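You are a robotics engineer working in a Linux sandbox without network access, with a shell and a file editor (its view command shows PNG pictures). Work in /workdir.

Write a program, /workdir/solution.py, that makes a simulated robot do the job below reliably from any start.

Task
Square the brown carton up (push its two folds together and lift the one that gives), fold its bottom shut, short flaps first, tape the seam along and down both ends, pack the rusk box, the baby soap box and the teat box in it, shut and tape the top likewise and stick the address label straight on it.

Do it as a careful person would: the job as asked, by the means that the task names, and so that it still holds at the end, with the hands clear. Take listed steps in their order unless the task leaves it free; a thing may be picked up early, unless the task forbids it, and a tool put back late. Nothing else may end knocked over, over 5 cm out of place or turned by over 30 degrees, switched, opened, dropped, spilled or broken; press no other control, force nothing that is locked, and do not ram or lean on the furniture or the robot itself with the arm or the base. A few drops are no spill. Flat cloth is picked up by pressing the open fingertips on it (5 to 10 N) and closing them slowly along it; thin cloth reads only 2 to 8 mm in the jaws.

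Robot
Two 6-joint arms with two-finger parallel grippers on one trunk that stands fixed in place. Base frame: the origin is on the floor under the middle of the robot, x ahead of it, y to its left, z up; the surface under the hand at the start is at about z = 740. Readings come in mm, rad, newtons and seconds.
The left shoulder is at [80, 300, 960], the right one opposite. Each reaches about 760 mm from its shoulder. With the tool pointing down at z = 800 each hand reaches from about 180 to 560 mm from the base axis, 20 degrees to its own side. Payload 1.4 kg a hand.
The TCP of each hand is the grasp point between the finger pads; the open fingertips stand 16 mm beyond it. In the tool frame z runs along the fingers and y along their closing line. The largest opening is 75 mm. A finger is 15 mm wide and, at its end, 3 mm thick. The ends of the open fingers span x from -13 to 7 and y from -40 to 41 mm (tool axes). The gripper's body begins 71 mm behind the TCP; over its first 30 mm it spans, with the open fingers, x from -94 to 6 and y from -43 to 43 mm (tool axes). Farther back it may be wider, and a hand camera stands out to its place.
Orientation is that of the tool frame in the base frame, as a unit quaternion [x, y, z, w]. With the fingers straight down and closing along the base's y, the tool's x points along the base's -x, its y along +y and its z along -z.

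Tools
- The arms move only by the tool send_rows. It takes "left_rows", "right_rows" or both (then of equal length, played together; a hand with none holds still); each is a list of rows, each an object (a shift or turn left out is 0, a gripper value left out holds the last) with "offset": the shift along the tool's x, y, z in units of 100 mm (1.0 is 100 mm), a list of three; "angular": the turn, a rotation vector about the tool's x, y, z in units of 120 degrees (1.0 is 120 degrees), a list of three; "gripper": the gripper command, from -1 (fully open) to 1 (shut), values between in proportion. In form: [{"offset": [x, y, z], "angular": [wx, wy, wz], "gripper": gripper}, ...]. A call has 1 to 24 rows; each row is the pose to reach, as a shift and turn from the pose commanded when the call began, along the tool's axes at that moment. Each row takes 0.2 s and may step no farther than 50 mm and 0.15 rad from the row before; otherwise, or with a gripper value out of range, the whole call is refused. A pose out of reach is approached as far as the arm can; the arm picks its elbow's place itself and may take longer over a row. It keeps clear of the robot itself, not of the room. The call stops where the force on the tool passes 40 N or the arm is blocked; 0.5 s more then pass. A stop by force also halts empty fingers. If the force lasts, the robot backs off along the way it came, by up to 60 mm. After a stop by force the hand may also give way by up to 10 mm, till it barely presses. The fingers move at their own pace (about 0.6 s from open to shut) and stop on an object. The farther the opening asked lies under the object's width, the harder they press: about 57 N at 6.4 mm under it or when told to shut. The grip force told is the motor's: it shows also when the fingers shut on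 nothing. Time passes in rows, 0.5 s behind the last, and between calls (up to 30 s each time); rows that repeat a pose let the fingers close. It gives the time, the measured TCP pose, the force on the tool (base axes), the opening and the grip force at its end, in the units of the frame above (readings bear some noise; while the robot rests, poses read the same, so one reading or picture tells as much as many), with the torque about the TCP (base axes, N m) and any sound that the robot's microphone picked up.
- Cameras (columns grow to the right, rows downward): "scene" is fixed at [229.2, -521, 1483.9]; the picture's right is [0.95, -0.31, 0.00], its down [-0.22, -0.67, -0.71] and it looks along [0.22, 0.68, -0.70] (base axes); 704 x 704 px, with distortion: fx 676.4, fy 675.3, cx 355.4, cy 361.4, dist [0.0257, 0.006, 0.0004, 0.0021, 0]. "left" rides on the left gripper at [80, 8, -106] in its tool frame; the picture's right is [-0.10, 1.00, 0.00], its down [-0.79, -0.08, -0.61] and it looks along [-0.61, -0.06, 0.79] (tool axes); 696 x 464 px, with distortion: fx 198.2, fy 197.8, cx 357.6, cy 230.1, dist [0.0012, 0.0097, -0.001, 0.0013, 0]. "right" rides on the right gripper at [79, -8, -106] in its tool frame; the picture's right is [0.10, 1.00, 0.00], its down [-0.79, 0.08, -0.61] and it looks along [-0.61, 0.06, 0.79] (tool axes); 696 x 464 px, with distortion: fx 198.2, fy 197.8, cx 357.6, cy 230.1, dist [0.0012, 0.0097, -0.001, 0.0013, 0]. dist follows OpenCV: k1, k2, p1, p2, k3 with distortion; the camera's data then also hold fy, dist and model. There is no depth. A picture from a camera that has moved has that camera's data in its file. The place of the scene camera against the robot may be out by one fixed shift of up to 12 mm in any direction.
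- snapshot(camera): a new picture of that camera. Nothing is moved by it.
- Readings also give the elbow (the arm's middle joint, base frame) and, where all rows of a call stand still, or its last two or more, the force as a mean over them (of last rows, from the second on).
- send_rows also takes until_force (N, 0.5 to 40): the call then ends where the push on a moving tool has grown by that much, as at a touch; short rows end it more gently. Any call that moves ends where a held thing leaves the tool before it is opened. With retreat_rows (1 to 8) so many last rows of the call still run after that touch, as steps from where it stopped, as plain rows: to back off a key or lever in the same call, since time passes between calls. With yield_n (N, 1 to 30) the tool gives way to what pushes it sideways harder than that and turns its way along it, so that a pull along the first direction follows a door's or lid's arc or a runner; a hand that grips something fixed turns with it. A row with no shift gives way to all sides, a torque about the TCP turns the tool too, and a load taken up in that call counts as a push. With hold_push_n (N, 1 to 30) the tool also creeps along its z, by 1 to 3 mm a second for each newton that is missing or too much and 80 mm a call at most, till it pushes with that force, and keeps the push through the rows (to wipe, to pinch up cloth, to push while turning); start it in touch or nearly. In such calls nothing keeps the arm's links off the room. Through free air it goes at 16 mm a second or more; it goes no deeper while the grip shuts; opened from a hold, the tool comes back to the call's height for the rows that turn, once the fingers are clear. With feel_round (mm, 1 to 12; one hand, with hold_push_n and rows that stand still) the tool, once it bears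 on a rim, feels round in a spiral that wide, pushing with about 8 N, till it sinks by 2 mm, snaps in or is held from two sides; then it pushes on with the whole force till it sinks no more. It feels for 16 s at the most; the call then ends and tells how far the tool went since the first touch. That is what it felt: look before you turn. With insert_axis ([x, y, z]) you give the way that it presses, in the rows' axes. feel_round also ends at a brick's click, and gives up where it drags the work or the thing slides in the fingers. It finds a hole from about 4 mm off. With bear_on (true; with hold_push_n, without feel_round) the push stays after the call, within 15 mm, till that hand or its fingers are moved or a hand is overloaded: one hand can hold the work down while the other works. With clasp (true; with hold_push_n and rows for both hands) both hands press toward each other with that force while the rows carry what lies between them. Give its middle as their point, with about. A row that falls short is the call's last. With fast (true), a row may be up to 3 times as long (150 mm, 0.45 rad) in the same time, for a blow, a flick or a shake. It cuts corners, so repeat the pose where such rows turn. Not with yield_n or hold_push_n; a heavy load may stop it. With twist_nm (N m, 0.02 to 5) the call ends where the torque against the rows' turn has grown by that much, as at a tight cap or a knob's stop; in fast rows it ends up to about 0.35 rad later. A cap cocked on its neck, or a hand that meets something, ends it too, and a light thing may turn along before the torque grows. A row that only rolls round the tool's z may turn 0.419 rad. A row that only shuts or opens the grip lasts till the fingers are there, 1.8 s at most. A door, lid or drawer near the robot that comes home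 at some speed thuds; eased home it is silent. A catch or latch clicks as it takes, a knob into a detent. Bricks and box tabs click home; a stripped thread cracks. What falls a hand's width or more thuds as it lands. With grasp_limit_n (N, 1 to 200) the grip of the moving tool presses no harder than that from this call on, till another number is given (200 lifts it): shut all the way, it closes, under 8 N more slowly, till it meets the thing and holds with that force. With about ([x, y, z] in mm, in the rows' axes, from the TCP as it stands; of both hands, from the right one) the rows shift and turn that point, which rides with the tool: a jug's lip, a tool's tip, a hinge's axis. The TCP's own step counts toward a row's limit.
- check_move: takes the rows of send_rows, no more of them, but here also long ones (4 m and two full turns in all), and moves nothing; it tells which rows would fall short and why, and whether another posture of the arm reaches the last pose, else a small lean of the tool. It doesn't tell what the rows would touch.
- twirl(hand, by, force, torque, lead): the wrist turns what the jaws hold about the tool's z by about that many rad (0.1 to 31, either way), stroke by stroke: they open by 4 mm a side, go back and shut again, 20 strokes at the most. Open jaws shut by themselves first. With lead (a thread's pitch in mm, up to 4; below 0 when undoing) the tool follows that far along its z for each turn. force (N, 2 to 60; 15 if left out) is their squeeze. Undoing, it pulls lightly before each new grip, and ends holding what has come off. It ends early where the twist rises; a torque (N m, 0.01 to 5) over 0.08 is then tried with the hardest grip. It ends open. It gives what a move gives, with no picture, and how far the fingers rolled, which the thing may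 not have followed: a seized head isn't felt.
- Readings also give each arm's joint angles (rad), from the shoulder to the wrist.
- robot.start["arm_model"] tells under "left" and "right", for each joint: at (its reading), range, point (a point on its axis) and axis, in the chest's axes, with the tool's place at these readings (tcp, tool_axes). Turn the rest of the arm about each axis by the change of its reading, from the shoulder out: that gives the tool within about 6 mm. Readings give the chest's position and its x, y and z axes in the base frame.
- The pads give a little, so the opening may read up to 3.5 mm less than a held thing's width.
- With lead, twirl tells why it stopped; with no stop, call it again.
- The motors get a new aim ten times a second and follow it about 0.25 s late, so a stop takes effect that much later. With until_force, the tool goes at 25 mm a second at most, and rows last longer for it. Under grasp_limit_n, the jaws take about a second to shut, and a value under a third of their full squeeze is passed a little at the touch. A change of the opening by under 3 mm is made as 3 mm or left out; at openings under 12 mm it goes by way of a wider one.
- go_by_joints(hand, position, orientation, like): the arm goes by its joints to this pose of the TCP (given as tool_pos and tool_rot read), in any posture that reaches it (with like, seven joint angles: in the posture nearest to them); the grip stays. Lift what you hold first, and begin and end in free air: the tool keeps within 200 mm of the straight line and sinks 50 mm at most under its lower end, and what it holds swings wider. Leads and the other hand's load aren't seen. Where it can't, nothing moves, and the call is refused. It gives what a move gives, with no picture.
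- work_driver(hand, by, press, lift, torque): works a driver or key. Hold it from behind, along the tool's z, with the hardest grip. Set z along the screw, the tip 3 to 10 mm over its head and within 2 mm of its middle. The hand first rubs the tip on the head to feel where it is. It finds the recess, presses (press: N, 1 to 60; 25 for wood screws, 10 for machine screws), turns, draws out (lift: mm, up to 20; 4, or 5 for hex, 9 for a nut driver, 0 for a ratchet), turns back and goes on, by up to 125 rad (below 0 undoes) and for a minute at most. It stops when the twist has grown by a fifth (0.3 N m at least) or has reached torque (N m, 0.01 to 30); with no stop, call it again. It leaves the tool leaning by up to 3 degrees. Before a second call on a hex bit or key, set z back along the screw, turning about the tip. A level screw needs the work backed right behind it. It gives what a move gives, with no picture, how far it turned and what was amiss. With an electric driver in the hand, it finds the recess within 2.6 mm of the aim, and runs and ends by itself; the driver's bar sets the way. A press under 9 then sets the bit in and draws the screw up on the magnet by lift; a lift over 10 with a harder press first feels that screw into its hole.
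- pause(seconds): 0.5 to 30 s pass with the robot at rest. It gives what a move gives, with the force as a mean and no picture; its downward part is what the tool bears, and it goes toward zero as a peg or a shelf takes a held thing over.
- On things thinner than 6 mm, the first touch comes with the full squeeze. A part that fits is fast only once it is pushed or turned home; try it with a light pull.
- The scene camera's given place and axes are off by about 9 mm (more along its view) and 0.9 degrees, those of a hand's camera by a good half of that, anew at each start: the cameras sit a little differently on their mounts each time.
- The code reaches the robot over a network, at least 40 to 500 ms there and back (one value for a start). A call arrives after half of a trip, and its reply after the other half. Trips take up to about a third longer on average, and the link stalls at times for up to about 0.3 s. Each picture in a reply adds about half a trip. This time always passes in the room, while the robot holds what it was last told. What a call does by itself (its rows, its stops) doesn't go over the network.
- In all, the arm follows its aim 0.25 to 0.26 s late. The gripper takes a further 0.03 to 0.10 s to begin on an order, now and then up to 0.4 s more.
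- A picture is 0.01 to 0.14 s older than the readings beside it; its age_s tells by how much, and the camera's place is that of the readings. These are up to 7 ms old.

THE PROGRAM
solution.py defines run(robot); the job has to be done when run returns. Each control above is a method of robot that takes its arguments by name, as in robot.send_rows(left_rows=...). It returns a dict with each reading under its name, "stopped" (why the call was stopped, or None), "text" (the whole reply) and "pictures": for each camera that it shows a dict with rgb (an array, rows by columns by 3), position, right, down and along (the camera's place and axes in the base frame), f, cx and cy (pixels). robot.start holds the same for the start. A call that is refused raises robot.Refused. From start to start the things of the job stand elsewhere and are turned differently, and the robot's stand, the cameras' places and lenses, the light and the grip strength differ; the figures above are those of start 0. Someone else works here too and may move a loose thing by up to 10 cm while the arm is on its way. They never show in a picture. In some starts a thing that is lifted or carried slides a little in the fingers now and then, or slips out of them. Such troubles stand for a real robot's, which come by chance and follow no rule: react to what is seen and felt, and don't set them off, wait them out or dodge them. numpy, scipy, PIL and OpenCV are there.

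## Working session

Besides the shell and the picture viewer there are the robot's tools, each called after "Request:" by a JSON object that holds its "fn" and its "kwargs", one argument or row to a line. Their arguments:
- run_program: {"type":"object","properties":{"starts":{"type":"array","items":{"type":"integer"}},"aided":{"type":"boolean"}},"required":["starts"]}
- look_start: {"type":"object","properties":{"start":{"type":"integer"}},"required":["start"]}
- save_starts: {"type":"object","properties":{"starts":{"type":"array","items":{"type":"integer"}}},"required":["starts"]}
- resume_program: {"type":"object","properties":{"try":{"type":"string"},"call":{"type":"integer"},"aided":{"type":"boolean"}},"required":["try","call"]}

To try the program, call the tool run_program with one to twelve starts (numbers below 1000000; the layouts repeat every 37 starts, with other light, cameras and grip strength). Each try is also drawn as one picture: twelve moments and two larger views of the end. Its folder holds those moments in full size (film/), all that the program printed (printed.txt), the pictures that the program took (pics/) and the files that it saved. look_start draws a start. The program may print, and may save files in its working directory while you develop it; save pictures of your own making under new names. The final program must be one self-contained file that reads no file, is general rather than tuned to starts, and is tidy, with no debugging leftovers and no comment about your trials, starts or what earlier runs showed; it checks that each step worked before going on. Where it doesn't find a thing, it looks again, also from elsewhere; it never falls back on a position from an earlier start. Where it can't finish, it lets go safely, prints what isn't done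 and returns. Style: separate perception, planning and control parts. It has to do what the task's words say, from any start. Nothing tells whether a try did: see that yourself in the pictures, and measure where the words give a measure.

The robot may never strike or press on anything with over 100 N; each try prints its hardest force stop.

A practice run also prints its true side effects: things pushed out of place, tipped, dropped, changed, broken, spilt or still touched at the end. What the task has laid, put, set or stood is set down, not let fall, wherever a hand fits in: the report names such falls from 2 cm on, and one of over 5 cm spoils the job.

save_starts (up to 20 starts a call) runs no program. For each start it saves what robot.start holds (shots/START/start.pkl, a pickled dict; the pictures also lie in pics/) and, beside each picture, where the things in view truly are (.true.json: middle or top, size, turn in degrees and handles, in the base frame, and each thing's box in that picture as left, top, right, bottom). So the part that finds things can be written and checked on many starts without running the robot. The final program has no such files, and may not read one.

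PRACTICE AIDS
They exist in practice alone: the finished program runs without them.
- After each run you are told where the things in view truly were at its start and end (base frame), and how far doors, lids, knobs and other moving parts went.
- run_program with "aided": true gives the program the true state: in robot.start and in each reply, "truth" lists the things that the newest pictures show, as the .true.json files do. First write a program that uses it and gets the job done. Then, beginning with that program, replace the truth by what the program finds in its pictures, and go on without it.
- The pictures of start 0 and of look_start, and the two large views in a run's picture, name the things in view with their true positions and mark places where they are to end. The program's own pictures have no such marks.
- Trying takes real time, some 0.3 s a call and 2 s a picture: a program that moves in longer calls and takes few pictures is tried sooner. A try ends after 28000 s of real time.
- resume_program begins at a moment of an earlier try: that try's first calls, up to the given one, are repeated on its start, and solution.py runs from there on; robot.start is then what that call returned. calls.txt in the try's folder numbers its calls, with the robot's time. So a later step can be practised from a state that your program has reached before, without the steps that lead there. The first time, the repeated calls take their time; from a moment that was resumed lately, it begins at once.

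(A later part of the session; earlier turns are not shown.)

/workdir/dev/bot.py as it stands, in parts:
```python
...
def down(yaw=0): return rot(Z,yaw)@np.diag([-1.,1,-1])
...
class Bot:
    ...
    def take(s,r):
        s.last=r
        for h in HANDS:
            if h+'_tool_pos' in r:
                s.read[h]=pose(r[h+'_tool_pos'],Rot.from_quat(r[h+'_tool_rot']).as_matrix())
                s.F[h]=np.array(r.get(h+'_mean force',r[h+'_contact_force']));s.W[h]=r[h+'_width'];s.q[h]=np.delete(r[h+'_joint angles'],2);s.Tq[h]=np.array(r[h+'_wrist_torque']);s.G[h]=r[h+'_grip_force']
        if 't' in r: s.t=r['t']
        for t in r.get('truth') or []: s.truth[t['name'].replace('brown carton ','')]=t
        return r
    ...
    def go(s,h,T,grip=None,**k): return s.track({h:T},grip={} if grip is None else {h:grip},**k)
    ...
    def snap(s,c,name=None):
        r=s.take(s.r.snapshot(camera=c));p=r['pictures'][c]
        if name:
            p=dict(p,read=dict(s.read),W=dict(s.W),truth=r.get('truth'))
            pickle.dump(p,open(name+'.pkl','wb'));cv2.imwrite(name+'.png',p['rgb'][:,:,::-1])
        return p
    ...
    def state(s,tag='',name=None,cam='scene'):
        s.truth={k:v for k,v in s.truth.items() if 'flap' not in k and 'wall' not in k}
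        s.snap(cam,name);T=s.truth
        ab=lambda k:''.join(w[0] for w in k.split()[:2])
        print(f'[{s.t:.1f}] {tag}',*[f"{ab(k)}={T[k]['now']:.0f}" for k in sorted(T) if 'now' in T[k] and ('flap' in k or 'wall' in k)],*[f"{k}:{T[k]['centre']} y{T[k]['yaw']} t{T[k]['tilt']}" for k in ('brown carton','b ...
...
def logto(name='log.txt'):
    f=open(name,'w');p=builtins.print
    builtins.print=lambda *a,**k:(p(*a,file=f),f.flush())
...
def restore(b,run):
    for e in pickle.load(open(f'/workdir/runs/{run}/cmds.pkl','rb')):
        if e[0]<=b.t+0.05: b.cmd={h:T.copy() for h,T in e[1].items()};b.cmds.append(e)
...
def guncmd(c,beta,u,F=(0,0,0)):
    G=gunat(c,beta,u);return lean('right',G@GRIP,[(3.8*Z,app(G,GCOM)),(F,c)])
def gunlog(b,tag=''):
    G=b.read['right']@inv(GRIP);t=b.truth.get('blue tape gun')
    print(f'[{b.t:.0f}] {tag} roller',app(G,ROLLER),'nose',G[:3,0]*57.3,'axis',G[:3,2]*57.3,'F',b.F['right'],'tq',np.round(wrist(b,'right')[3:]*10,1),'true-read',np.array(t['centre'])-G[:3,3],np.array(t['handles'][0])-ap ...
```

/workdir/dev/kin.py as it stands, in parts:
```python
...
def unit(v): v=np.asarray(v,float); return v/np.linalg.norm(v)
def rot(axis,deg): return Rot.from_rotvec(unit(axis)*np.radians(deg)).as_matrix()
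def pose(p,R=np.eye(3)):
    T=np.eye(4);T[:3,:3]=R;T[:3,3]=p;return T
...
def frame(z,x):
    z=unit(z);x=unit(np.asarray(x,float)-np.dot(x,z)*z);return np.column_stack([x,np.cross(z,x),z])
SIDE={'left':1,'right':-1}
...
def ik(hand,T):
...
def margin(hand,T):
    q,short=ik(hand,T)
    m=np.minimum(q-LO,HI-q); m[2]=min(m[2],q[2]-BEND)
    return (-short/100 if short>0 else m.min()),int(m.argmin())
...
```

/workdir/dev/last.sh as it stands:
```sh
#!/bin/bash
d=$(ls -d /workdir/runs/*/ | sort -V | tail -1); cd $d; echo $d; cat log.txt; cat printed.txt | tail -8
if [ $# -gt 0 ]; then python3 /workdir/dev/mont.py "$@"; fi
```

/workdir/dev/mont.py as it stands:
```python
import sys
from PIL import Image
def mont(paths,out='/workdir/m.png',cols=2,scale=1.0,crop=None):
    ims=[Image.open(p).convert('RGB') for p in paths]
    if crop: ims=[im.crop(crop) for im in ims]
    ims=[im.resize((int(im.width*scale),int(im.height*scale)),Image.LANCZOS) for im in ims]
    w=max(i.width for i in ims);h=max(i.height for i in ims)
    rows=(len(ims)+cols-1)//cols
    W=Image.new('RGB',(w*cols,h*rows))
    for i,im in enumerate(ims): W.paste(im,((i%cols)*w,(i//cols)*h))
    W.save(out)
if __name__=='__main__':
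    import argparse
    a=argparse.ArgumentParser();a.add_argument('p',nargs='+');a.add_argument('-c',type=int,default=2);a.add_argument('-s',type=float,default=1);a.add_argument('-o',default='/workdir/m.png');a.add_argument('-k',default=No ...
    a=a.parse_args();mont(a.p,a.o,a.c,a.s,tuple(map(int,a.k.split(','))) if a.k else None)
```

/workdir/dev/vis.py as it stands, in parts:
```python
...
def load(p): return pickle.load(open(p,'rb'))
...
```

```bash
cd /workdir; dev/last.sh l1.png l2.png s2.png s3.png s55.png s85.png -c 3 -s 0.75
```

```text
/workdir/runs/016_start6/
[56] air roller [ 491.9 -277.2  805.7] nose [ -7.8   5.4 -56.5] axis [-33.3 -46.6   0.1] F [-6.8  2.5 -1.3] tq [-6.3 -1.   1.9] true-read [ 5.3  3.4 -8.1] [ 9.2 -0.6 -8.3] ['taken']
[58] near roller [ 490.9 -276.8  786.4] nose [ -8.1   5.5 -56.5] axis [-33.2 -46.7   0.2] F [-0.4  0.4 -0.7] tq [-7.5 -0.7  1.9] true-read [ 5.5  4.1 -7.3] [ 8.8 -0.6 -7.5] []
[59] 780 roller [ 490.5 -276.5  781.2] nose [ -8.1   5.5 -56.5] axis [-33.2 -46.7   0.2] F [-3.   1.6 -0.6] tq [-7.1 -0.7  1.9] true-read [ 4.9  3.8 -7.1] [ 9.2  0.1 -7.3] []
[61] 775 roller [ 491.2 -276.5  776.2] nose [ -7.9   5.5 -56.5] axis [-33.1 -46.7   0.1] F [ 0.8 -0.4 -1.4] tq [-7.2 -0.7  1.9] true-read [ 5.6  3.8 -7.3] [ 9.2  0.1 -7.6] []
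[62] 770 roller [ 491.1 -276.6  771.7] nose [ -8.1   5.5 -56.5] axis [-33.2 -46.7   0.2] F [-0.1 -0.1 -0.5] tq [-7.5 -0.7  1.9] true-read [ 5.3  3.9 -7.6] [ 8.6  0.2 -7.8] []
[63] 2 roller [ 491.3 -277.1  769.7] nose [ -8.1   5.5 -56.5] axis [-33.2 -46.7   0.2] F [ 0.2 -0.7 -1.6] tq [-5.8 -0.7  0.6] true-read [ 5.1  4.4 -7.6] [ 9.4  0.7 -7.8] []
[64] 4 roller [ 490.1 -275.9  767.3] nose [ -8.1   5.5 -56.5] axis [-33.1 -46.7   0.2] F [ 0.8 -0.5 -2.5] tq [-3.3 -0.7 -1. ] true-read [ 6.1  3.3 -8.1] [ 9.4 -0.3 -8.3] []
[65] 6 roller [ 490.3 -275.9  766.5] nose [ -8.1   5.7 -56.4] axis [-33.1 -46.8   0. ] F [-1.   0.   1.1] tq [-0.6 -0.7 -3.3] true-read [ 5.9  4.7 -7.2] [ 9.2  0.4 -7.4] []
[68] 10 roller [ 479.4 -269.8  766.6] nose [ -8.8   5.7 -56.3] axis [-32.9 -46.9   0.4] F [ 3.3 -1.7 -0.5] tq [-3.5 -0.4 -2.5] true-read [ 5.2  3.5 -7.6] [ 8.4 -0.8 -7.8] []
[69] 20 roller [ 471.  -263.5  767.1] nose [ -8.7   5.8 -56.3] axis [-33.  -46.8   0.3] F [ 5.8 -2.7 -3.3] tq [-3.4 -0.5 -2.7] true-read [ 4.8  3.5 -8.1] [ 9.  -0.6 -8.3] []
[71] 40 roller [ 454.4 -253.7  766.9] nose [ -8.8   5.8 -56.3] axis [-33.  -46.8   0.4] F [ 4.6 -1.8 -4.6] tq [-3.9  0.4 -2.7] true-read [ 5.1  3.6 -7.8] [ 9.3 -0.5 -8. ] []
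[73] 60 roller [ 438.9 -241.5  766.8] nose [ -8.8   5.8 -56.3] axis [-33.  -46.8   0.4] F [ 4.  -2.9 -1.4] tq [-3.6  0.1 -3.2] true-read [ 4.6  3.4 -7.7] [ 8.8 -0.7 -7.9] []
[75] 80 roller [ 420.6 -229.4  767. ] nose [ -9.2   5.9 -56.2] axis [-33.  -46.9   0.5] F [ 3.4 -2.4 -3.9] tq [-4.6  0.1 -3. ] true-read [ 5.   3.6 -7.4] [ 8.4 -0.2 -7.6] []
[77] 100 roller [ 405.  -217.1  767.1] nose [ -9.    5.9 -56.3] axis [-33.  -46.8   0.4] F [ 4.8 -1.6 -3.7] tq [-3.6 -0.7 -3. ] true-read [ 5.1  3.2 -7.8] [ 8.8 -0.8 -8. ] []
[82] lift roller [ 399.8 -213.6  803.9] nose [ -8.1   5.4 -56.5] axis [-32.9 -46.9   0.2] F [ 1.  -1.1 -6.4] tq [-7.3  0.4  1.9] true-read [ 4.3  2.5 -7.8] [ 7.7 -1.2 -8. ] []
[86] 25 roller [ 400.4 -212.7  804.9] nose [-19.8  13.8 -52. ] axis [-33.  -46.9   0.1] F [-6.3  2.7 -0.6] tq [-4.6 -0.2  1.8] true-read [ 5.   6.2 -6. ] [ 8.1  1.9 -7.1] []
[89] 40 roller [ 401.5 -212.3  804.9] nose [-29.9  21.1 -44.1] axis [-33.  -46.8  -0. ] F [-5.2  2.9  0.7] tq [-2.6 -0.5  2.4] true-read [ 5.3  7.  -4.3] [ 8.   3.1 -7.1] []
[92] 55 roller [ 402.1 -212.   819.2] nose [-37.9  26.8 -33.7] axis [-33.1 -46.7   0.1] F [-4.7  2.1 -0.8] tq [-2.9 -1.2  5.5] true-read [ 6.3  7.9 -3.1] [ 7.5  3.9 -6.8] []
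[94] 70 roller [ 401.3 -212.6  834. ] nose [-43.7  30.9 -20.5] axis [-33.1 -46.8   0. ] F [-5.4  3.4  0.6] tq [-1.6 -0.7  5.9] true-read [ 7.4  8.2 -1.5] [ 7.9  4.2 -5.7] []
[97] 85 roller [ 400.5 -212.5  849.5] nose [-46.7  32.8  -5.6] axis [-32.9 -46.9  -0.1] F [-4.1  1.9  2.6] tq [-0.1 -0.2  4.5] true-read [ 7.9  7.8 -0.4] [ 8.   4.5 -5.3] []
```

View /workdir/m.png

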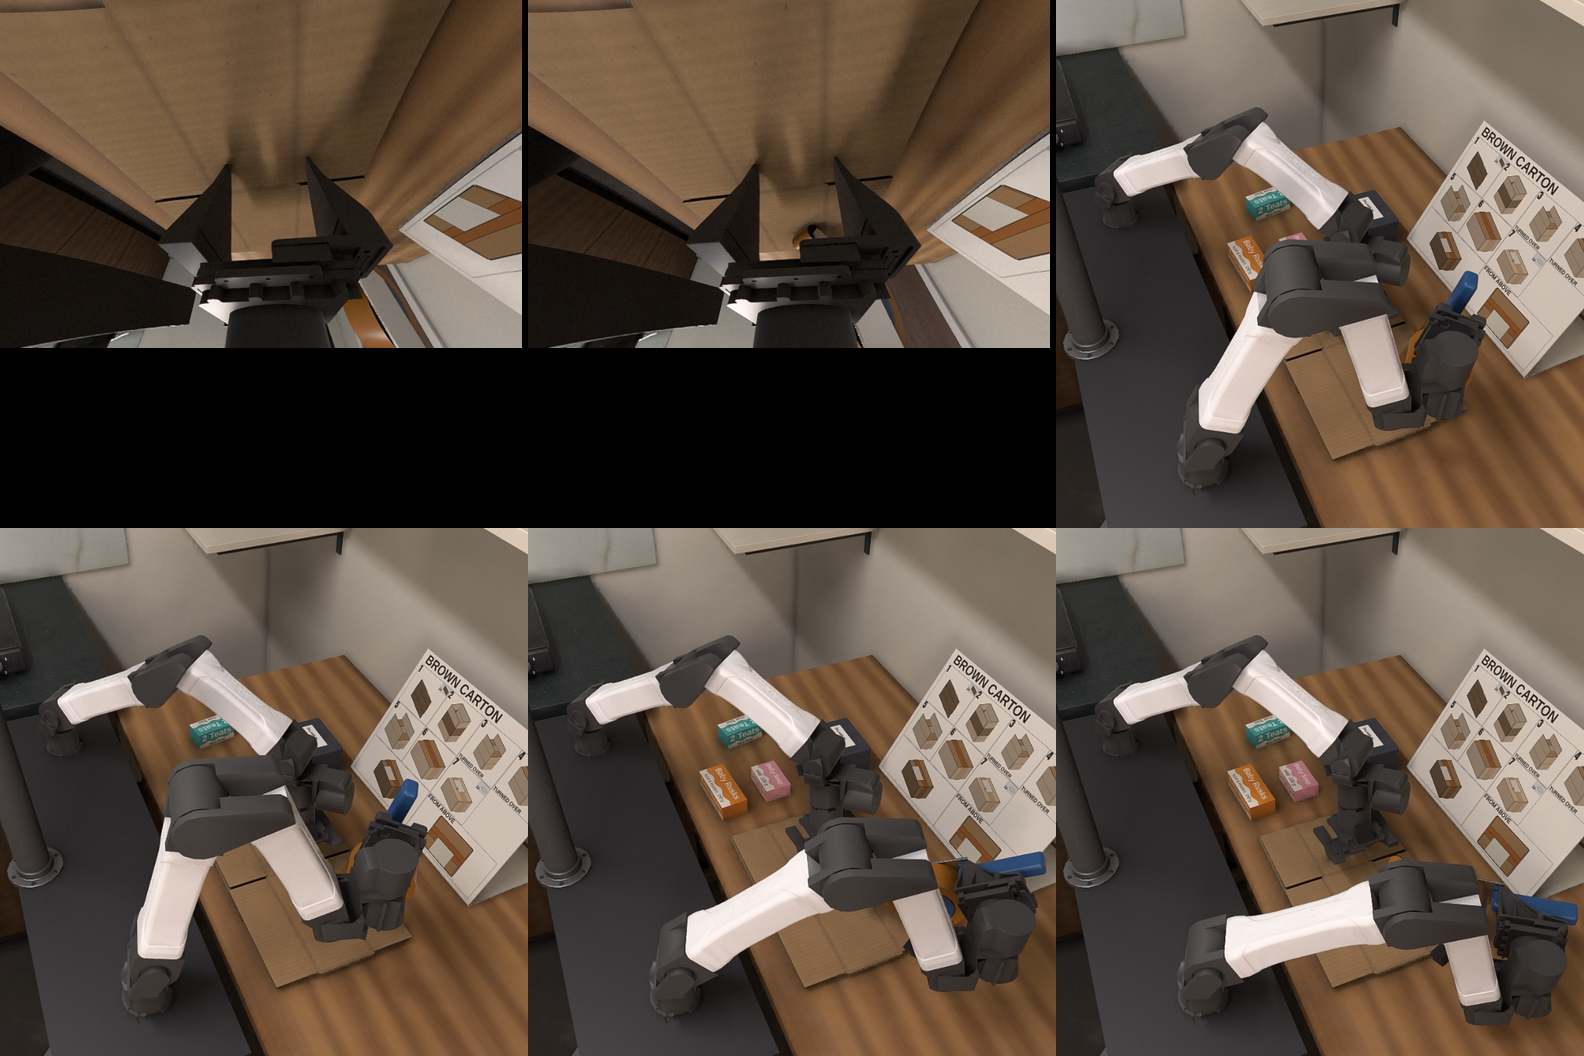

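View /workdir/runs/016_start6/film.png

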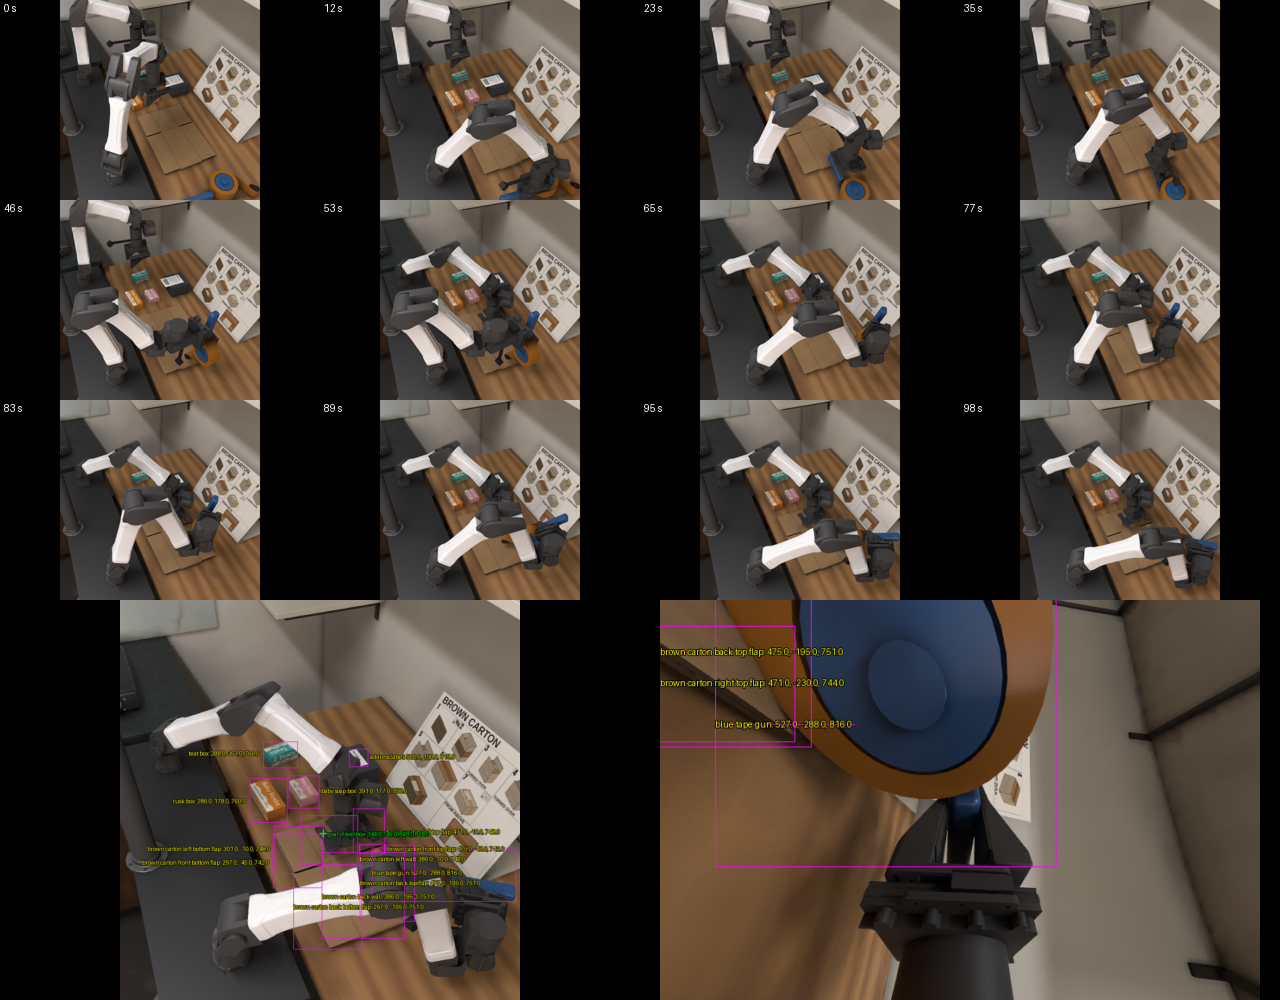

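```bash
cd /workdir; cat > solution.py <<'E'
import sys; sys.path.insert(0,'/workdir/dev')
from bot import *
u=rot(Z,40)@X;t=np.cross(Z,u);c0=np.array([420,-270,0.])
def at(s,z): return c0+s*t+z*Z
d=unit([0.0,-0.9,-0.45]);LV=pose((480,-170,800),frame(d,[0,0,1]))
LV=pose((470,-140,800),frame(d,[-1,0,0]))
def run(robot):
    logto();b=Bot(robot);restore(b,'014_start6')
    b.go('left',[pose((450,0,900),down(0)),LV],grip=75)
    b.go('right',guncmd(at(0,805),0,u));b.snap('left','l0');gunlog(b,'air')
    b.go('right',guncmd(at(0,775),0,u),step=5);gunlog(b,'near')
    for i,f in enumerate((5,12,20)):
        b.go('right',guncmd(at(0,770),0,u,(0,0,-f)),step=3);gunlog(b,f);b.snap('left',f'p{i}')
        b.go('right',guncmd(at(30,770),0,u,(0,0,-f)),step=3);gunlog(b,f);b.snap('left',f'q{i}')
        b.go('right',guncmd(at(40,800),0,u),step=3);gunlog(b,'up');b.snap('left',f'r{i}');b.state()
        if i<2: b.go('right',guncmd(at(0,790),0,u),step=5)
if __name__=='__main__':
    for s,z,be in ((0,805,0),(0,770,0),(40,770,0)): print(margin('right',guncmd(at(s,z),be,u,(0,0,-20))),guncmd(at(s,z),be,u)[:3,3])
    print(margin('left',LV))
E
python3 solution.py
```

```text
(np.float64(0.4156073936814608), 2) [ 447.3 -289.6  989.9]
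(np.float64(0.32036635474768227), 3) [ 447.4 -289.6  954.6]
(np.float64(0.2444719321783868), 2) [ 421.9 -258.8  955.4]
(np.float64(0.6834521970423684), 4)
```

```bash
cd /workdir; sed -i 's/LV\],grip=75/LV],grip=0/' solution.py
```

```text
(no output)
```

Request:
{"fn": "resume_program", "kwargs": {
  "try": "runs/014_start6",
  "call": 23,
  "aided": true
}}

```text
start 6: the program crashed; ended at 47 s after 0 calls; force stops 0; side effects: tape gun is still touched; picture: runs/017_start6/film.png
truly, at the start (base frame, mm): brown carton middle [386.0, -45.0, 742.0], turned -90.0 degrees; rusk box middle [286.0, 178.0, 760.0], turned -86.0 degrees; brown carton inside top [341.0, -45.0, 818.0], turned -90.0 degrees; baby soap box middle [391.0, 177.0, 756.0], turned -88.0 degrees; teat box middle [388.0, 361.0, 760.0], turned -171.0 degrees; address label middle [520.0, 190.0, 815.0], turned -90.0 degrees; brown carton left bottom flap middle [301.0, -10.0, 748.0], turned to 0.0 degrees (shut 90.0, open 0.0); brown carton front bottom flap middle [297.0, -45.0, 742.0], turned to 0.0 degrees (shut 90.0, open 0.0); brown carton left wall middle [386.0, -10.0, 748.0], turned to 2.0 degrees (shut 90.0, open 0.0); brown carton back bottom flap middle [297.0, -195.0, 751.0], turned to 0.0 degrees (shut 90.0, open 0.0); brown carton back wall middle [386.0, -195.0, 751.0], turned to 178.0 degrees (shut 90.0, open 0.0); brown carton left top flap middle [471.0, -10.0, 748.0], turned to 0.0 degrees (shut 90.0, open 0.0); brown carton right bottom flap middle [301.0, -230.0, 744.0], turned to -0.0 degrees (shut 90.0, open 0.0); brown carton front top flap middle [475.0, -45.0, 742.0], turned to 0.0 degrees (shut 90.0, open 0.0); brown carton right wall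 middle [386.0, -230.0, 744.0], turned to 2.0 degrees (shut 90.0, open 0.0); label feeder middle [546.0, 190.0, 777.0], turned -90.0 degrees
truly, at the end (base frame, mm): brown carton middle [386.0, -45.0, 742.0], turned -90.0 degrees; rusk box middle [286.0, 178.0, 760.0], turned -86.0 degrees; brown carton inside top [341.0, -45.0, 819.0], turned -90.0 degrees; baby soap box middle [391.0, 177.0, 756.0], turned -88.0 degrees; teat box middle [388.0, 361.0, 760.0], turned -171.0 degrees; address label middle [520.0, 190.0, 815.0], turned -90.0 degrees; blue tape gun middle [412.0, -343.0, 935.0], turned 144.0 degrees; brown carton right wall middle [386.0, -230.0, 744.0], turned to 2.0 degrees (shut 90.0, open 0.0); brown carton back wall middle [386.0, -195.0, 751.0], turned to 178.0 degrees (shut 90.0, open 0.0); brown carton back top flap middle [475.0, -195.0, 751.0], turned to 0.0 degrees (shut 90.0, open 0.0); brown carton right bottom flap middle [301.0, -230.0, 744.0], turned to -0.0 degrees (shut 90.0, open 0.0); brown carton back bottom flap middle [297.0, -195.0, 751.0], turned to 0.0 degrees (shut 90.0, open 0.0); label feeder middle [546.0, 190.0, 777.0], turned -90.0 degrees; brown carton left bottom flap middle [301.0, -10.0, 748.0], turned to 0.0 degrees (shut 90.0, open 0.0); brown carton left wall middle [386.0, -10.0, 748.0], turned to 2.0 degrees (shut 90.0, open 0.0); brown carton front top flap middle [475.0, -45.0, 742.0], turned to -0.0 degrees (shut 90.0, open 0.0)
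truly, parts that move: brown carton left bottom flap turns from 90 (shut) to 0 (open) degrees: 0 at the start, 0 to 0 on the way, 0 at the end; brown carton front bottom flap turns from 90 (shut) to 0 (open) degrees: 0 at the start, 0 to 0 on the way, 0 at the end; brown carton left wall turns from 90 (shut) to 0 (open) degrees: 2 at the start, 2 to 2 on the way, 2 at the end; brown carton back bottom flap turns from 90 (shut) to 0 (open) degrees: 0 at the start, 0 to 0 on the way, 0 at the end; brown carton back wall turns from 90 (shut) to 0 (open) degrees: 178 at the start, 178 to 178 on the way, 178 at the end; brown carton left top flap turns from 90 (shut) to 0 (open) degrees: 0 at the start, 0 to 0 on the way, 0 at the end; brown carton right bottom flap turns from 90 (shut) to 0 (open) degrees: -0 at the start, -0 to -0 on the way, -0 at the end; brown carton front top flap turns from 90 (shut) to 0 (open) degrees: 0 at the start, 0 to 0 on the way, -0 at the end
```

```bash
cd /workdir; dev/last.sh p0.png q0.png r0.png p1.png q1.png r1.png p2.png q2.png r2.png -c 3 -s 1.5 -k 200,0,540,250
```

```text
/workdir/runs/017_start6/
Traceback (most recent call last):

  File "<frozen runpy>", line 203, in _run_module_as_main

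  File "<frozen runpy>", line 88, in _run_code


  File "solution.py", line 9, in run
    b.go('left',[pose((450,0,900),down(0)),LV],grip=0)
    ~~~~^^^^^^^^^^^^^^^^^^^^^^^^^^^^^^^^^^^^^^^^^^^^^^

  File "/workdir/dev/bot.py", line 61, in go
    def go(s,h,T,grip=None,**k): return s.track({h:T},grip={} if grip is None else {h:grip},**k)
                                        ~~~~~~~^^^^^^^^^^^^^^^^^^^^^^^^^^^^^^^^^^^^^^^^^^^^^^^^^

  File "/workdir/dev/bot.py", line 60, in track
    return s.play(paths,grip,**k)
           ~~~~~~^^^^^^^^^^^^^^^^

  File "/workdir/dev/bot.py", line 41, in play
    if m[i][0]<0: raise RuntimeError(f'out of reach {h} {i} {m[i]} {p[i][:3,3]} {np.degrees(ik(h,p[i])[0])}')
                  ^^^^^^^^^^^^^^^^^^^^^^^^^^^^^^^^^^^^^^^^^^^^^^^^^^^^^^^^^^^^^^^^^^^^^^^^^^^^^^^^^^^^^^^^^^^

RuntimeError: out of reach left 10 (np.float64(-0.22465302714368535), 3) [450.   0. 900.] [34.7 70.4 13.8 95.8 90.  34.7]
Traceback (most recent call last):
  File "/workdir/dev/mont.py", line 15, in <module>
    a=a.parse_args();mont(a.p,a.o,a.c,a.s,tuple(map(int,a.k.split(','))) if a.k else None)
                     ~~~~^^^^^^^^^^^^^^^^^^^^^^^^^^^^^^^^^^^^^^^^^^^^^^^^^^^^^^^^^^^^^^^^^
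  File "/workdir/dev/mont.py", line 4, in mont
    ims=[Image.open(p).convert('RGB') for p in paths]
         ~~~~~~~~~~^^^
FileNotFoundError: [Errno 2] No such file or directory: 'p0.png'
```

View /workdir/m.png

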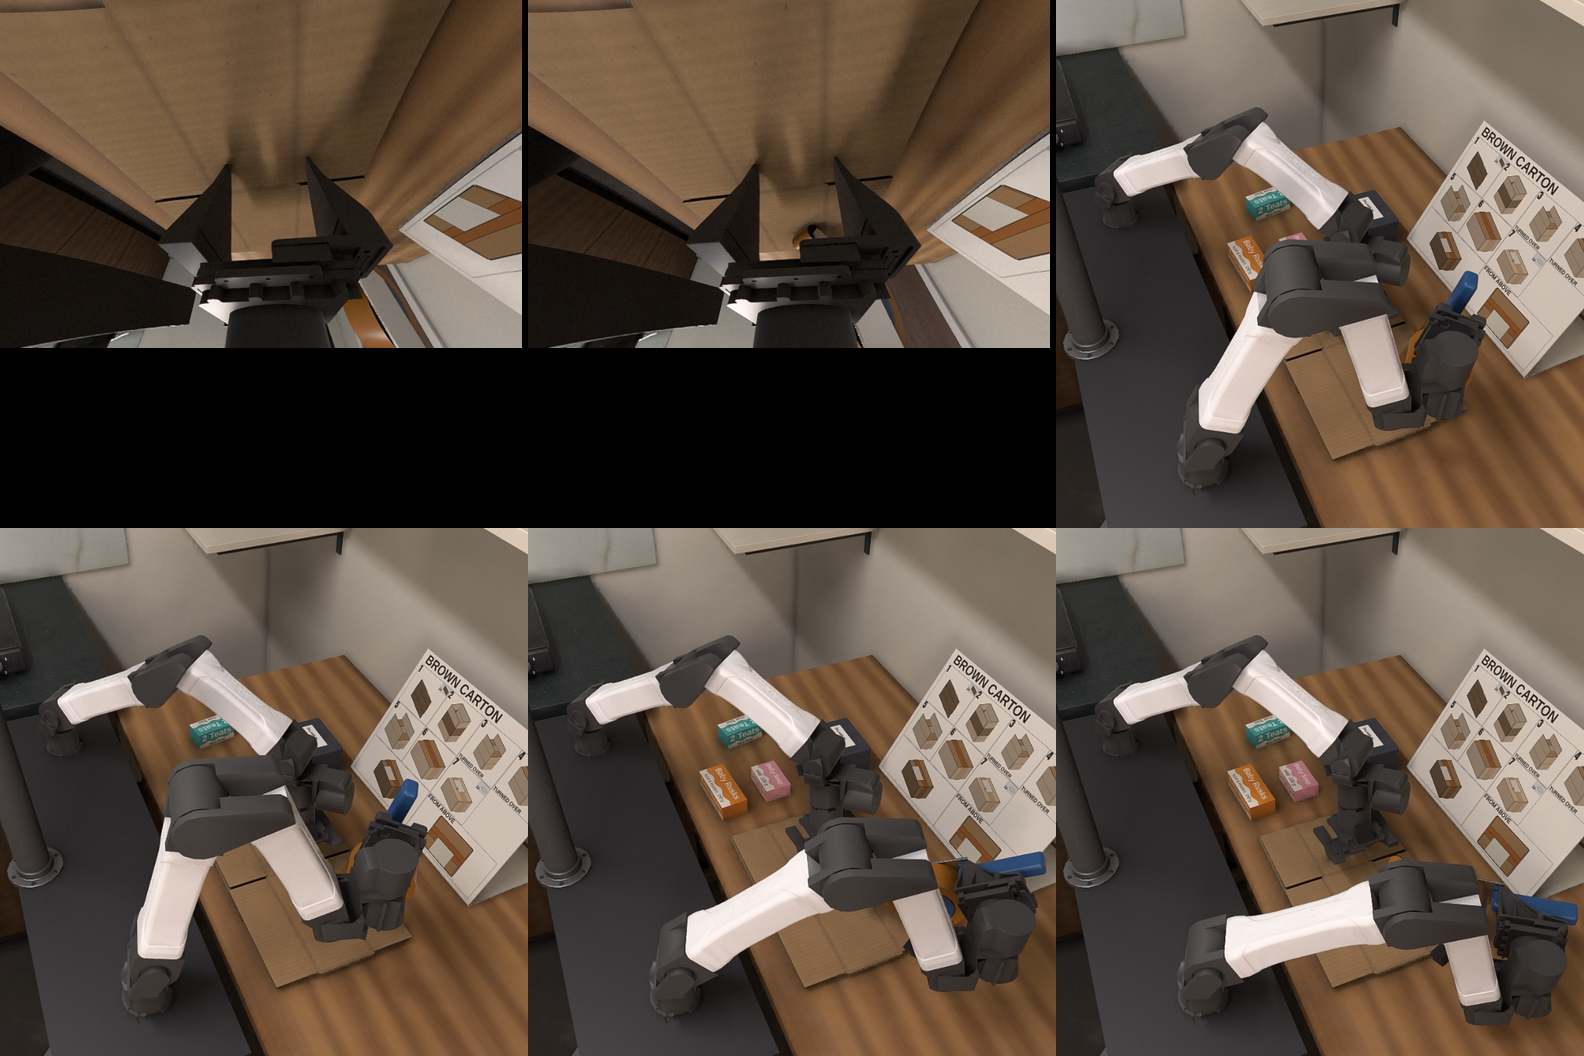

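```bash
cd /workdir; cat > dev/dry.py <<'E'
"""dry run: kinematics only. usage: dry.py [run call]"""
import sys,os,pickle,runpy,copy; sys.path.insert(0,'/workdir/dev')
import numpy as np
from kin import *
class Refused(Exception): pass
class Fake:
    Refused=Refused
    def __init__(s,run=None,call=None,start=6):
        s.base=pickle.load(open(f'/workdir/shots/{start}/start.pkl','rb'));s.t=0.0
        s.T={h:pose(s.base[h+'_tool_pos'],Rot.from_quat(s.base[h+'_tool_rot']).as_matrix()) for h in SIDE};s.W={h:75. for h in SIDE}
        import json
        s.truth=json.load(open(f'/workdir/shots/{start}/pics/000_scene.true.json'))['things']+[{'name': 'blue tape gun', 'centre': [414.0, -451.0, 769.0], 'size': [307.0, 125.0, 58.0], 'yaw': -6.0, 'tilt': 0, 'foot_top_z': [740.0, 798.0], 'handles': [[319.0, -458.0, 769.0]]}]
        if run:
            s.t=float([l.split()[1] for l in open(f'/workdir/runs/{run}/calls.txt') if l.split()[0]==str(call)][0])
            for e in pickle.load(open(f'/workdir/runs/{run}/cmds.pkl','rb')):
                if e[0]<=s.t+.05: s.T={h:T.copy() for h,T in e[1].items()}
        s.start=s.reply();s.low=9
    def reply(s):
        r=dict(s.base,t=s.t,stopped=None,truth=s.truth,text='')
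        for h in SIDE:
            r[h+'_tool_pos']=s.T[h][:3,3].tolist();r[h+'_tool_rot']=Rot.from_matrix(s.T[h][:3,:3]).as_quat().tolist();r[h+'_joint angles']=np.insert(ik(h,s.T[h])[0],2,0).tolist();r[h+'_width']=s.W[h]
        return r
    def send_rows(s,left_rows=None,right_rows=None,**k):
        for h,rows in (('left',left_rows),('right',right_rows)):
            if rows:
                T0=s.T[h]
                for r in rows:
                    s.T[h]=T0@pose(np.array(r.get('offset',[0,0,0]))*100,Rot.from_rotvec(np.array(r.get('angular',[0,0,0]))*np.radians(120)).as_matrix())
                    s.low=min(s.low,margin(h,s.T[h])[0])
                    if 'gripper' in r: s.W[h]=(1-r['gripper'])*37.5
        s.t+=0.2*len(left_rows or right_rows)+.8;return s.reply()
    def go_by_joints(s,hand,position,orientation,**k):
        s.T[hand]=pose(position,Rot.from_quat(orientation).as_matrix());s.t+=3;return s.reply()
    def pause(s,seconds): s.t+=seconds;return s.reply()
    def snapshot(s,camera): s.t+=.4;return s.reply()
if __name__=='__main__':
    os.makedirs('/tmp/dry',exist_ok=True);os.chdir('/tmp/dry');P=print
    f=Fake(*sys.argv[1:3]);runpy.run_path('/workdir/solution.py')['run'](f);P('dry ok t',round(f.t),'lowest margin',round(f.low,3))
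E
sed -i 's|^d=|rm -f /workdir/m.png; d=|' dev/last.sh
sed -i 's/pose((450,0,900),down(0)),LV/pose((400,60,870),down(0)),LV/' solution.py; python3 dev/dry.py 014_start6 23
```

```text
dry ok t 100 lowest margin 0.149
```

Request:
{"fn": "resume_program", "kwargs": {
  "try": "runs/014_start6",
  "call": 23,
  "aided": true
}}

```text
start 6: the program ran to its end; ended at 105 s after 28 calls; force stops 0; side effects: tape gun is still touched; picture: runs/018_start6/film.png
truly, at the start (base frame, mm): brown carton middle [386.0, -45.0, 742.0], turned -90.0 degrees; rusk box middle [286.0, 178.0, 760.0], turned -86.0 degrees; brown carton inside top [341.0, -45.0, 818.0], turned -90.0 degrees; baby soap box middle [391.0, 177.0, 756.0], turned -88.0 degrees; teat box middle [388.0, 361.0, 760.0], turned -171.0 degrees; address label middle [520.0, 190.0, 815.0], turned -90.0 degrees; brown carton left bottom flap middle [301.0, -10.0, 748.0], turned to 0.0 degrees (shut 90.0, open 0.0); brown carton front bottom flap middle [297.0, -45.0, 742.0], turned to 0.0 degrees (shut 90.0, open 0.0); brown carton left wall middle [386.0, -10.0, 748.0], turned to 2.0 degrees (shut 90.0, open 0.0); brown carton back bottom flap middle [297.0, -195.0, 751.0], turned to 0.0 degrees (shut 90.0, open 0.0); brown carton back wall middle [386.0, -195.0, 751.0], turned to 178.0 degrees (shut 90.0, open 0.0); brown carton left top flap middle [471.0, -10.0, 748.0], turned to 0.0 degrees (shut 90.0, open 0.0); brown carton right bottom flap middle [301.0, -230.0, 744.0], turned to -0.0 degrees (shut 90.0, open 0.0); brown carton front top flap middle [475.0, -45.0, 742.0], turned to 0.0 degrees (shut 90.0, open 0.0); brown carton right wall middle [386.0, -230.0, 744.0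], turned to 2.0 degrees (shut 90.0, open 0.0); label feeder middle [546.0, 190.0, 777.0], turned -90.0 degrees
truly, at the end (base frame, mm): brown carton inside top [341.0, -45.0, 819.0], turned -90.0 degrees; baby soap box middle [391.0, 177.0, 756.0], turned -88.0 degrees; teat box middle [388.0, 361.0, 760.0], turned -171.0 degrees; address label middle [520.0, 190.0, 815.0], turned -90.0 degrees; blue tape gun middle [429.0, -274.0, 930.0], turned 133.0 degrees; brown carton back top flap middle [475.0, -195.0, 751.0], turned to 0.0 degrees (shut 90.0, open 0.0); brown carton right top flap middle [471.0, -230.0, 744.0], turned to 0.0 degrees (shut 90.0, open 0.0); brown carton front top flap middle [475.0, -45.0, 742.0], turned to -0.0 degrees (shut 90.0, open 0.0); brown carton back wall middle [386.0, -195.0, 751.0], turned to 178.0 degrees (shut 90.0, open 0.0); brown carton right wall middle [386.0, -230.0, 744.0], turned to 2.0 degrees (shut 90.0, open 0.0); brown carton left top flap middle [471.0, -10.0, 748.0], turned to 0.0 degrees (shut 90.0, open 0.0); brown carton left wall middle [386.0, -10.0, 748.0], turned to 2.0 degrees (shut 90.0, open 0.0); brown carton back bottom flap middle [297.0, -195.0, 751.0], turned to 0.0 degrees (shut 90.0, open 0.0); brown carton right bottom flap middle [301.0, -230.0, 744.0], turned to 0.0 degrees (shut 90.0, open 0.0); carton leaflet middle [736.0, -66.0, 873.0], turned -88.0 degrees; label feeder middle [546.0, 190.0, 777.0], turned -90.0 degrees
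truly, parts that move: brown carton left bottom flap turns from 90 (shut) to 0 (open) degrees: 0 at the start, 0 to 0 on the way, 0 at the end; brown carton front bottom flap turns from 90 (shut) to 0 (open) degrees: 0 at the start, 0 to 0 on the way, -0 at the end; brown carton left wall turns from 90 (shut) to 0 (open) degrees: 2 at the start, 2 to 2 on the way, 2 at the end; brown carton back bottom flap turns from 90 (shut) to 0 (open) degrees: 0 at the start, 0 to 0 on the way, 0 at the end; brown carton back wall turns from 90 (shut) to 0 (open) degrees: 178 at the start, 178 to 178 on the way, 178 at the end; brown carton left top flap turns from 90 (shut) to 0 (open) degrees: 0 at the start, 0 to 0 on the way, 0 at the end; brown carton right bottom flap turns from 90 (shut) to 0 (open) degrees: -0 at the start, -0 to -0 on the way, 0 at the end; brown carton front top flap turns from 90 (shut) to 0 (open) degrees: 0 at the start, 0 to 0 on the way, -0 at the end
```

```bash
cd /workdir; dev/last.sh p0.png q0.png r0.png p1.png q1.png r1.png p2.png q2.png r2.png -c 3 -s 1.5 -k 200,0,540,250
```

```text
/workdir/runs/018_start6/
[53] air roller [ 417.6 -270.9  802.4] nose [ -0.7   0.  -57.3] axis [-44.1 -36.5   0.5] F [-4.5  1.6 -2.3] tq [-9.4 -0.9  0.4] true-read [  4.8   4.2 -10. ] [ 8.4  0.1 -9.9] ['taken']
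[56] near roller [ 417.9 -270.5  774.6] nose [ -0.7  -0.1 -57.3] axis [-44.1 -36.6   0.6] F [ 0.  -0.3  0.3] tq [-10.5  -0.9   0.4] true-read [ 5.4  3.5 -9.3] [ 8.1 -0.6 -9.1] []
[58] 5 roller [ 414.1 -268.1  767.9] nose [ -1.2   0.3 -57.3] axis [-43.9 -36.8   0.7] F [ 2.2 -1.4 -3.6] tq [-4.  -0.6 -1.8] true-read [ 4.7  2.9 -9. ] [ 8.5 -0.5 -9. ] []
[62] 5 roller [ 398.4 -246.6  768.7] nose [ -0.7   0.2 -57.3] axis [-44.1 -36.5   0.5] F [ 2.1 -2.7 -1.3] tq [-2.9 -0.8 -1.9] true-read [ 4.8  2.2 -9.2] [ 8.3 -1.6 -9.1] []
[66] up roller [ 395.  -240.1  800.3] nose [  0.1  -0.1 -57.3] axis [-43.9 -36.8  -0. ] F [ 2.6 -1.9 -8.3] tq [-6.7  0.2 -0.4] true-read [  4.1   1.8 -10.5] [  8.1  -1.4 -10.1] []
[66.4]  bb=0 bt=0 bw=178 ft=-0 lt=0 lw=2 rb=0 rt=0 rw=2 brown carton:[386.0, -45.0, 742.0] y-90.0 t0 blue tape gun:[429.0, -274.0, 931.0] y127.0 t90
[74] 12 roller [ 409.2 -264.5  766. ] nose [ -2.6   1.5 -57.2] axis [-43.7 -37.    1. ] F [-3.1  0.  10.3] tq [ 3.9  1.  -6.3] true-read [ 5.1  3.9 -7.5] [ 7.8 -0.6 -6.9] []
[78] 12 roller [ 399.2 -248.5  767.5] nose [ -0.5   0.2 -57.3] axis [-44.3 -36.4   0.2] F [ 2.4 -3.2  2.3] tq [ 9.6 -0.8 -4.5] true-read [ 5.7  2.4 -8.1] [ 8.6 -1.2 -7.9] []
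[83] up roller [ 393.  -239.7  798.9] nose [ -0.2  -0.2 -57.3] axis [-43.8 -36.9   0.3] F [-1.5 -1.  -4.3] tq [-8.8  0.2  0.4] true-read [  4.2   2.3 -10.9] [ 7.8 -1.9 -9.6] []
[83.2]  bb=0 bt=0 bw=178 ft=-0 lt=0 lw=2 rb=0 rt=0 rw=2 brown carton:[386.0, -45.0, 742.0] y-90.0 t0 blue tape gun:[428.0, -273.0, 929.0] y134.0 t90
[92] 20 roller [ 404.5 -261.2  764.9] nose [ -3.7   2.3 -57.1] axis [-43.9 -36.8   1.4] F [ 0.  -0.7 14.2] tq [ 12.1  -0.1 -10. ] true-read [ 5.2  3.8 -6. ] [ 7.9 -1.5 -6.7] []
[96] 20 roller [ 399.8 -251.6  765.5] nose [ -0.5  -0.3 -57.3] axis [-44.6 -35.9   0.6] F [ 1.1 -3.6  9.5] tq [19.2 -2.1 -4.7] true-read [ 6.6  1.3 -5.5] [ 8.4 -2.4 -5.2] []
[103] up roller [ 393.  -239.4  799.8] nose [ -0.5   0.2 -57.3] axis [-44.  -36.7   0.3] F [ 0.1  0.5 -1.6] tq [-8.8  0.  -0.6] true-read [  4.7   1.8 -10.4] [  7.7  -1.9 -10.2] []
[103.4]  bb=0 bt=0 bw=178 ft=-0 lt=0 lw=2 rb=0 rt=0 rw=2 brown carton:[386.0, -45.0, 742.0] y-90.0 t0 blue tape gun:[429.0, -274.0, 930.0] y133.0 t90
```

View /workdir/m.png

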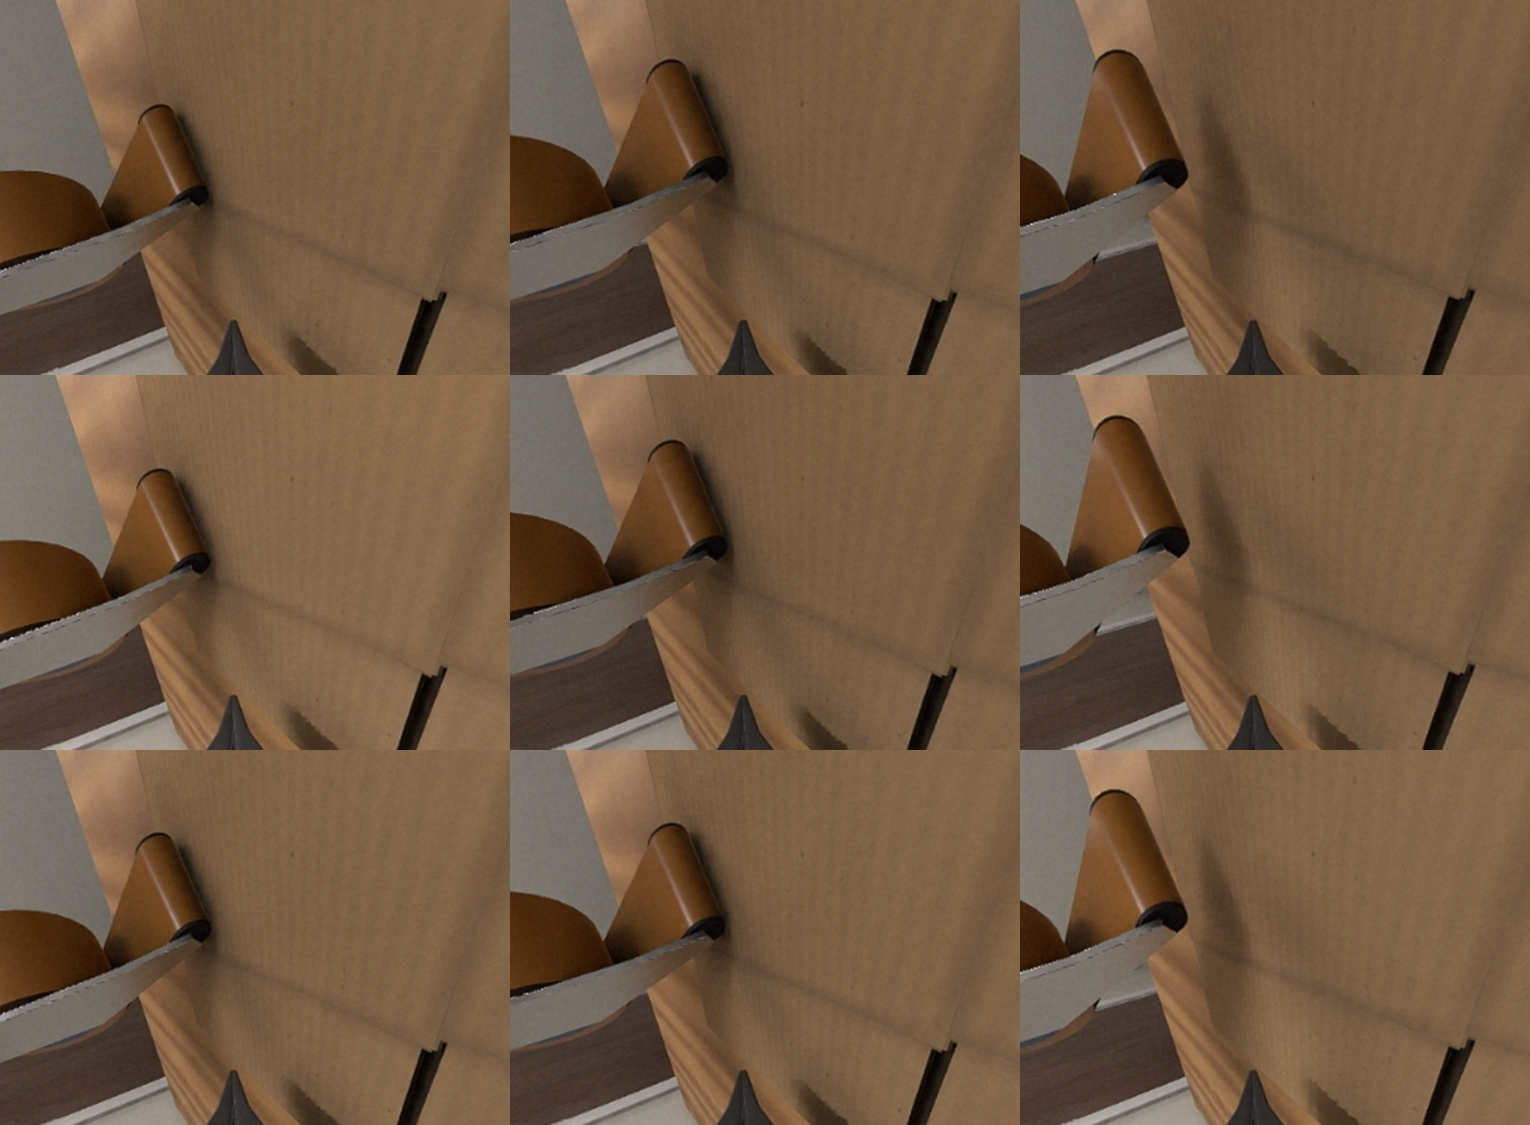

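```bash
cd /workdir; cat > solution.py <<'E'
import sys; sys.path.insert(0,'/workdir/dev')
from bot import *
def run(robot):
    logto();b=Bot(robot);restore(b,'014_start6')
    LV=pose((350,75,850),frame([0.1,-0.7,-0.7],[-1,0,0]))
    b.go('left',[pose((350,200,900),down(0)),LV],grip=0)
    u=Y;t=np.cross(Z,u);c0=np.array([395,-10,0.])
    at=lambda s,z:c0+s*t+z*Z
    b.go('right',[guncmd((420,-200,820),0,rot(Z,60)@X),guncmd(at(0,805),0,u)]);gunlog(b,'air')
    for i,be in enumerate((0,-40,35)):
        b.go('right',guncmd(at(0,790),be,u),step=10);f=10
        b.go('right',guncmd(at(0,768),be,u,(0,0,-f)),step=4);gunlog(b,be);b.snap('left',f'p{i}')
        b.go('right',guncmd(at(40,768),be,u,(0,0,-f)),step=4);gunlog(b,be);b.snap('left',f'q{i}')
        b.go('right',guncmd(at(50,800),be,u),step=4);gunlog(b,'up');b.snap('left',f'r{i}');b.state()
E
python3 dev/dry.py 014_start6 23
```

```text
(no output)
```

```bash
cd /workdir; tail -3 /tmp/dry/log.txt; sed -i 's|    f=Fake(\*sys.argv\[1:3\]);|    import builtins\n    f=Fake(*sys.argv[1:3]);|' dev/dry.py; python3 dev/dry.py 014_start6 23; echo rc $?
```

```text
RuntimeError: out of reach right 9 (np.float64(-0.0347077566707954), 3) [256.2  -8.  891.7] [ 36.4  22.  165.9 -90.   36.4 -35.9]

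rc 1
```

```bash
cd /workdir; python3 - <<'E'
s=open('dev/dry.py').read()
i=s.index("    import builtins")
s=s[:i]+"""    import builtins,traceback
    f=Fake(*sys.argv[1:3])
    try: runpy.run_path('/workdir/solution.py')['run'](f);P('dry ok t',round(f.t),'lowest margin',round(f.low,3))
    except Exception: builtins.print=P;P(''.join([l for l in traceback.format_exc().splitlines(True) if 'solution.py' in l or 'Error' in l]))
"""
open('dev/dry.py','w').write(s)
E
sed -i 's/(0,-40,35)/(0,-25,35)/' solution.py;  python3 dev/dry.py 014_start6 23
```

```text
dry ok t 94 lowest margin 0.203
```

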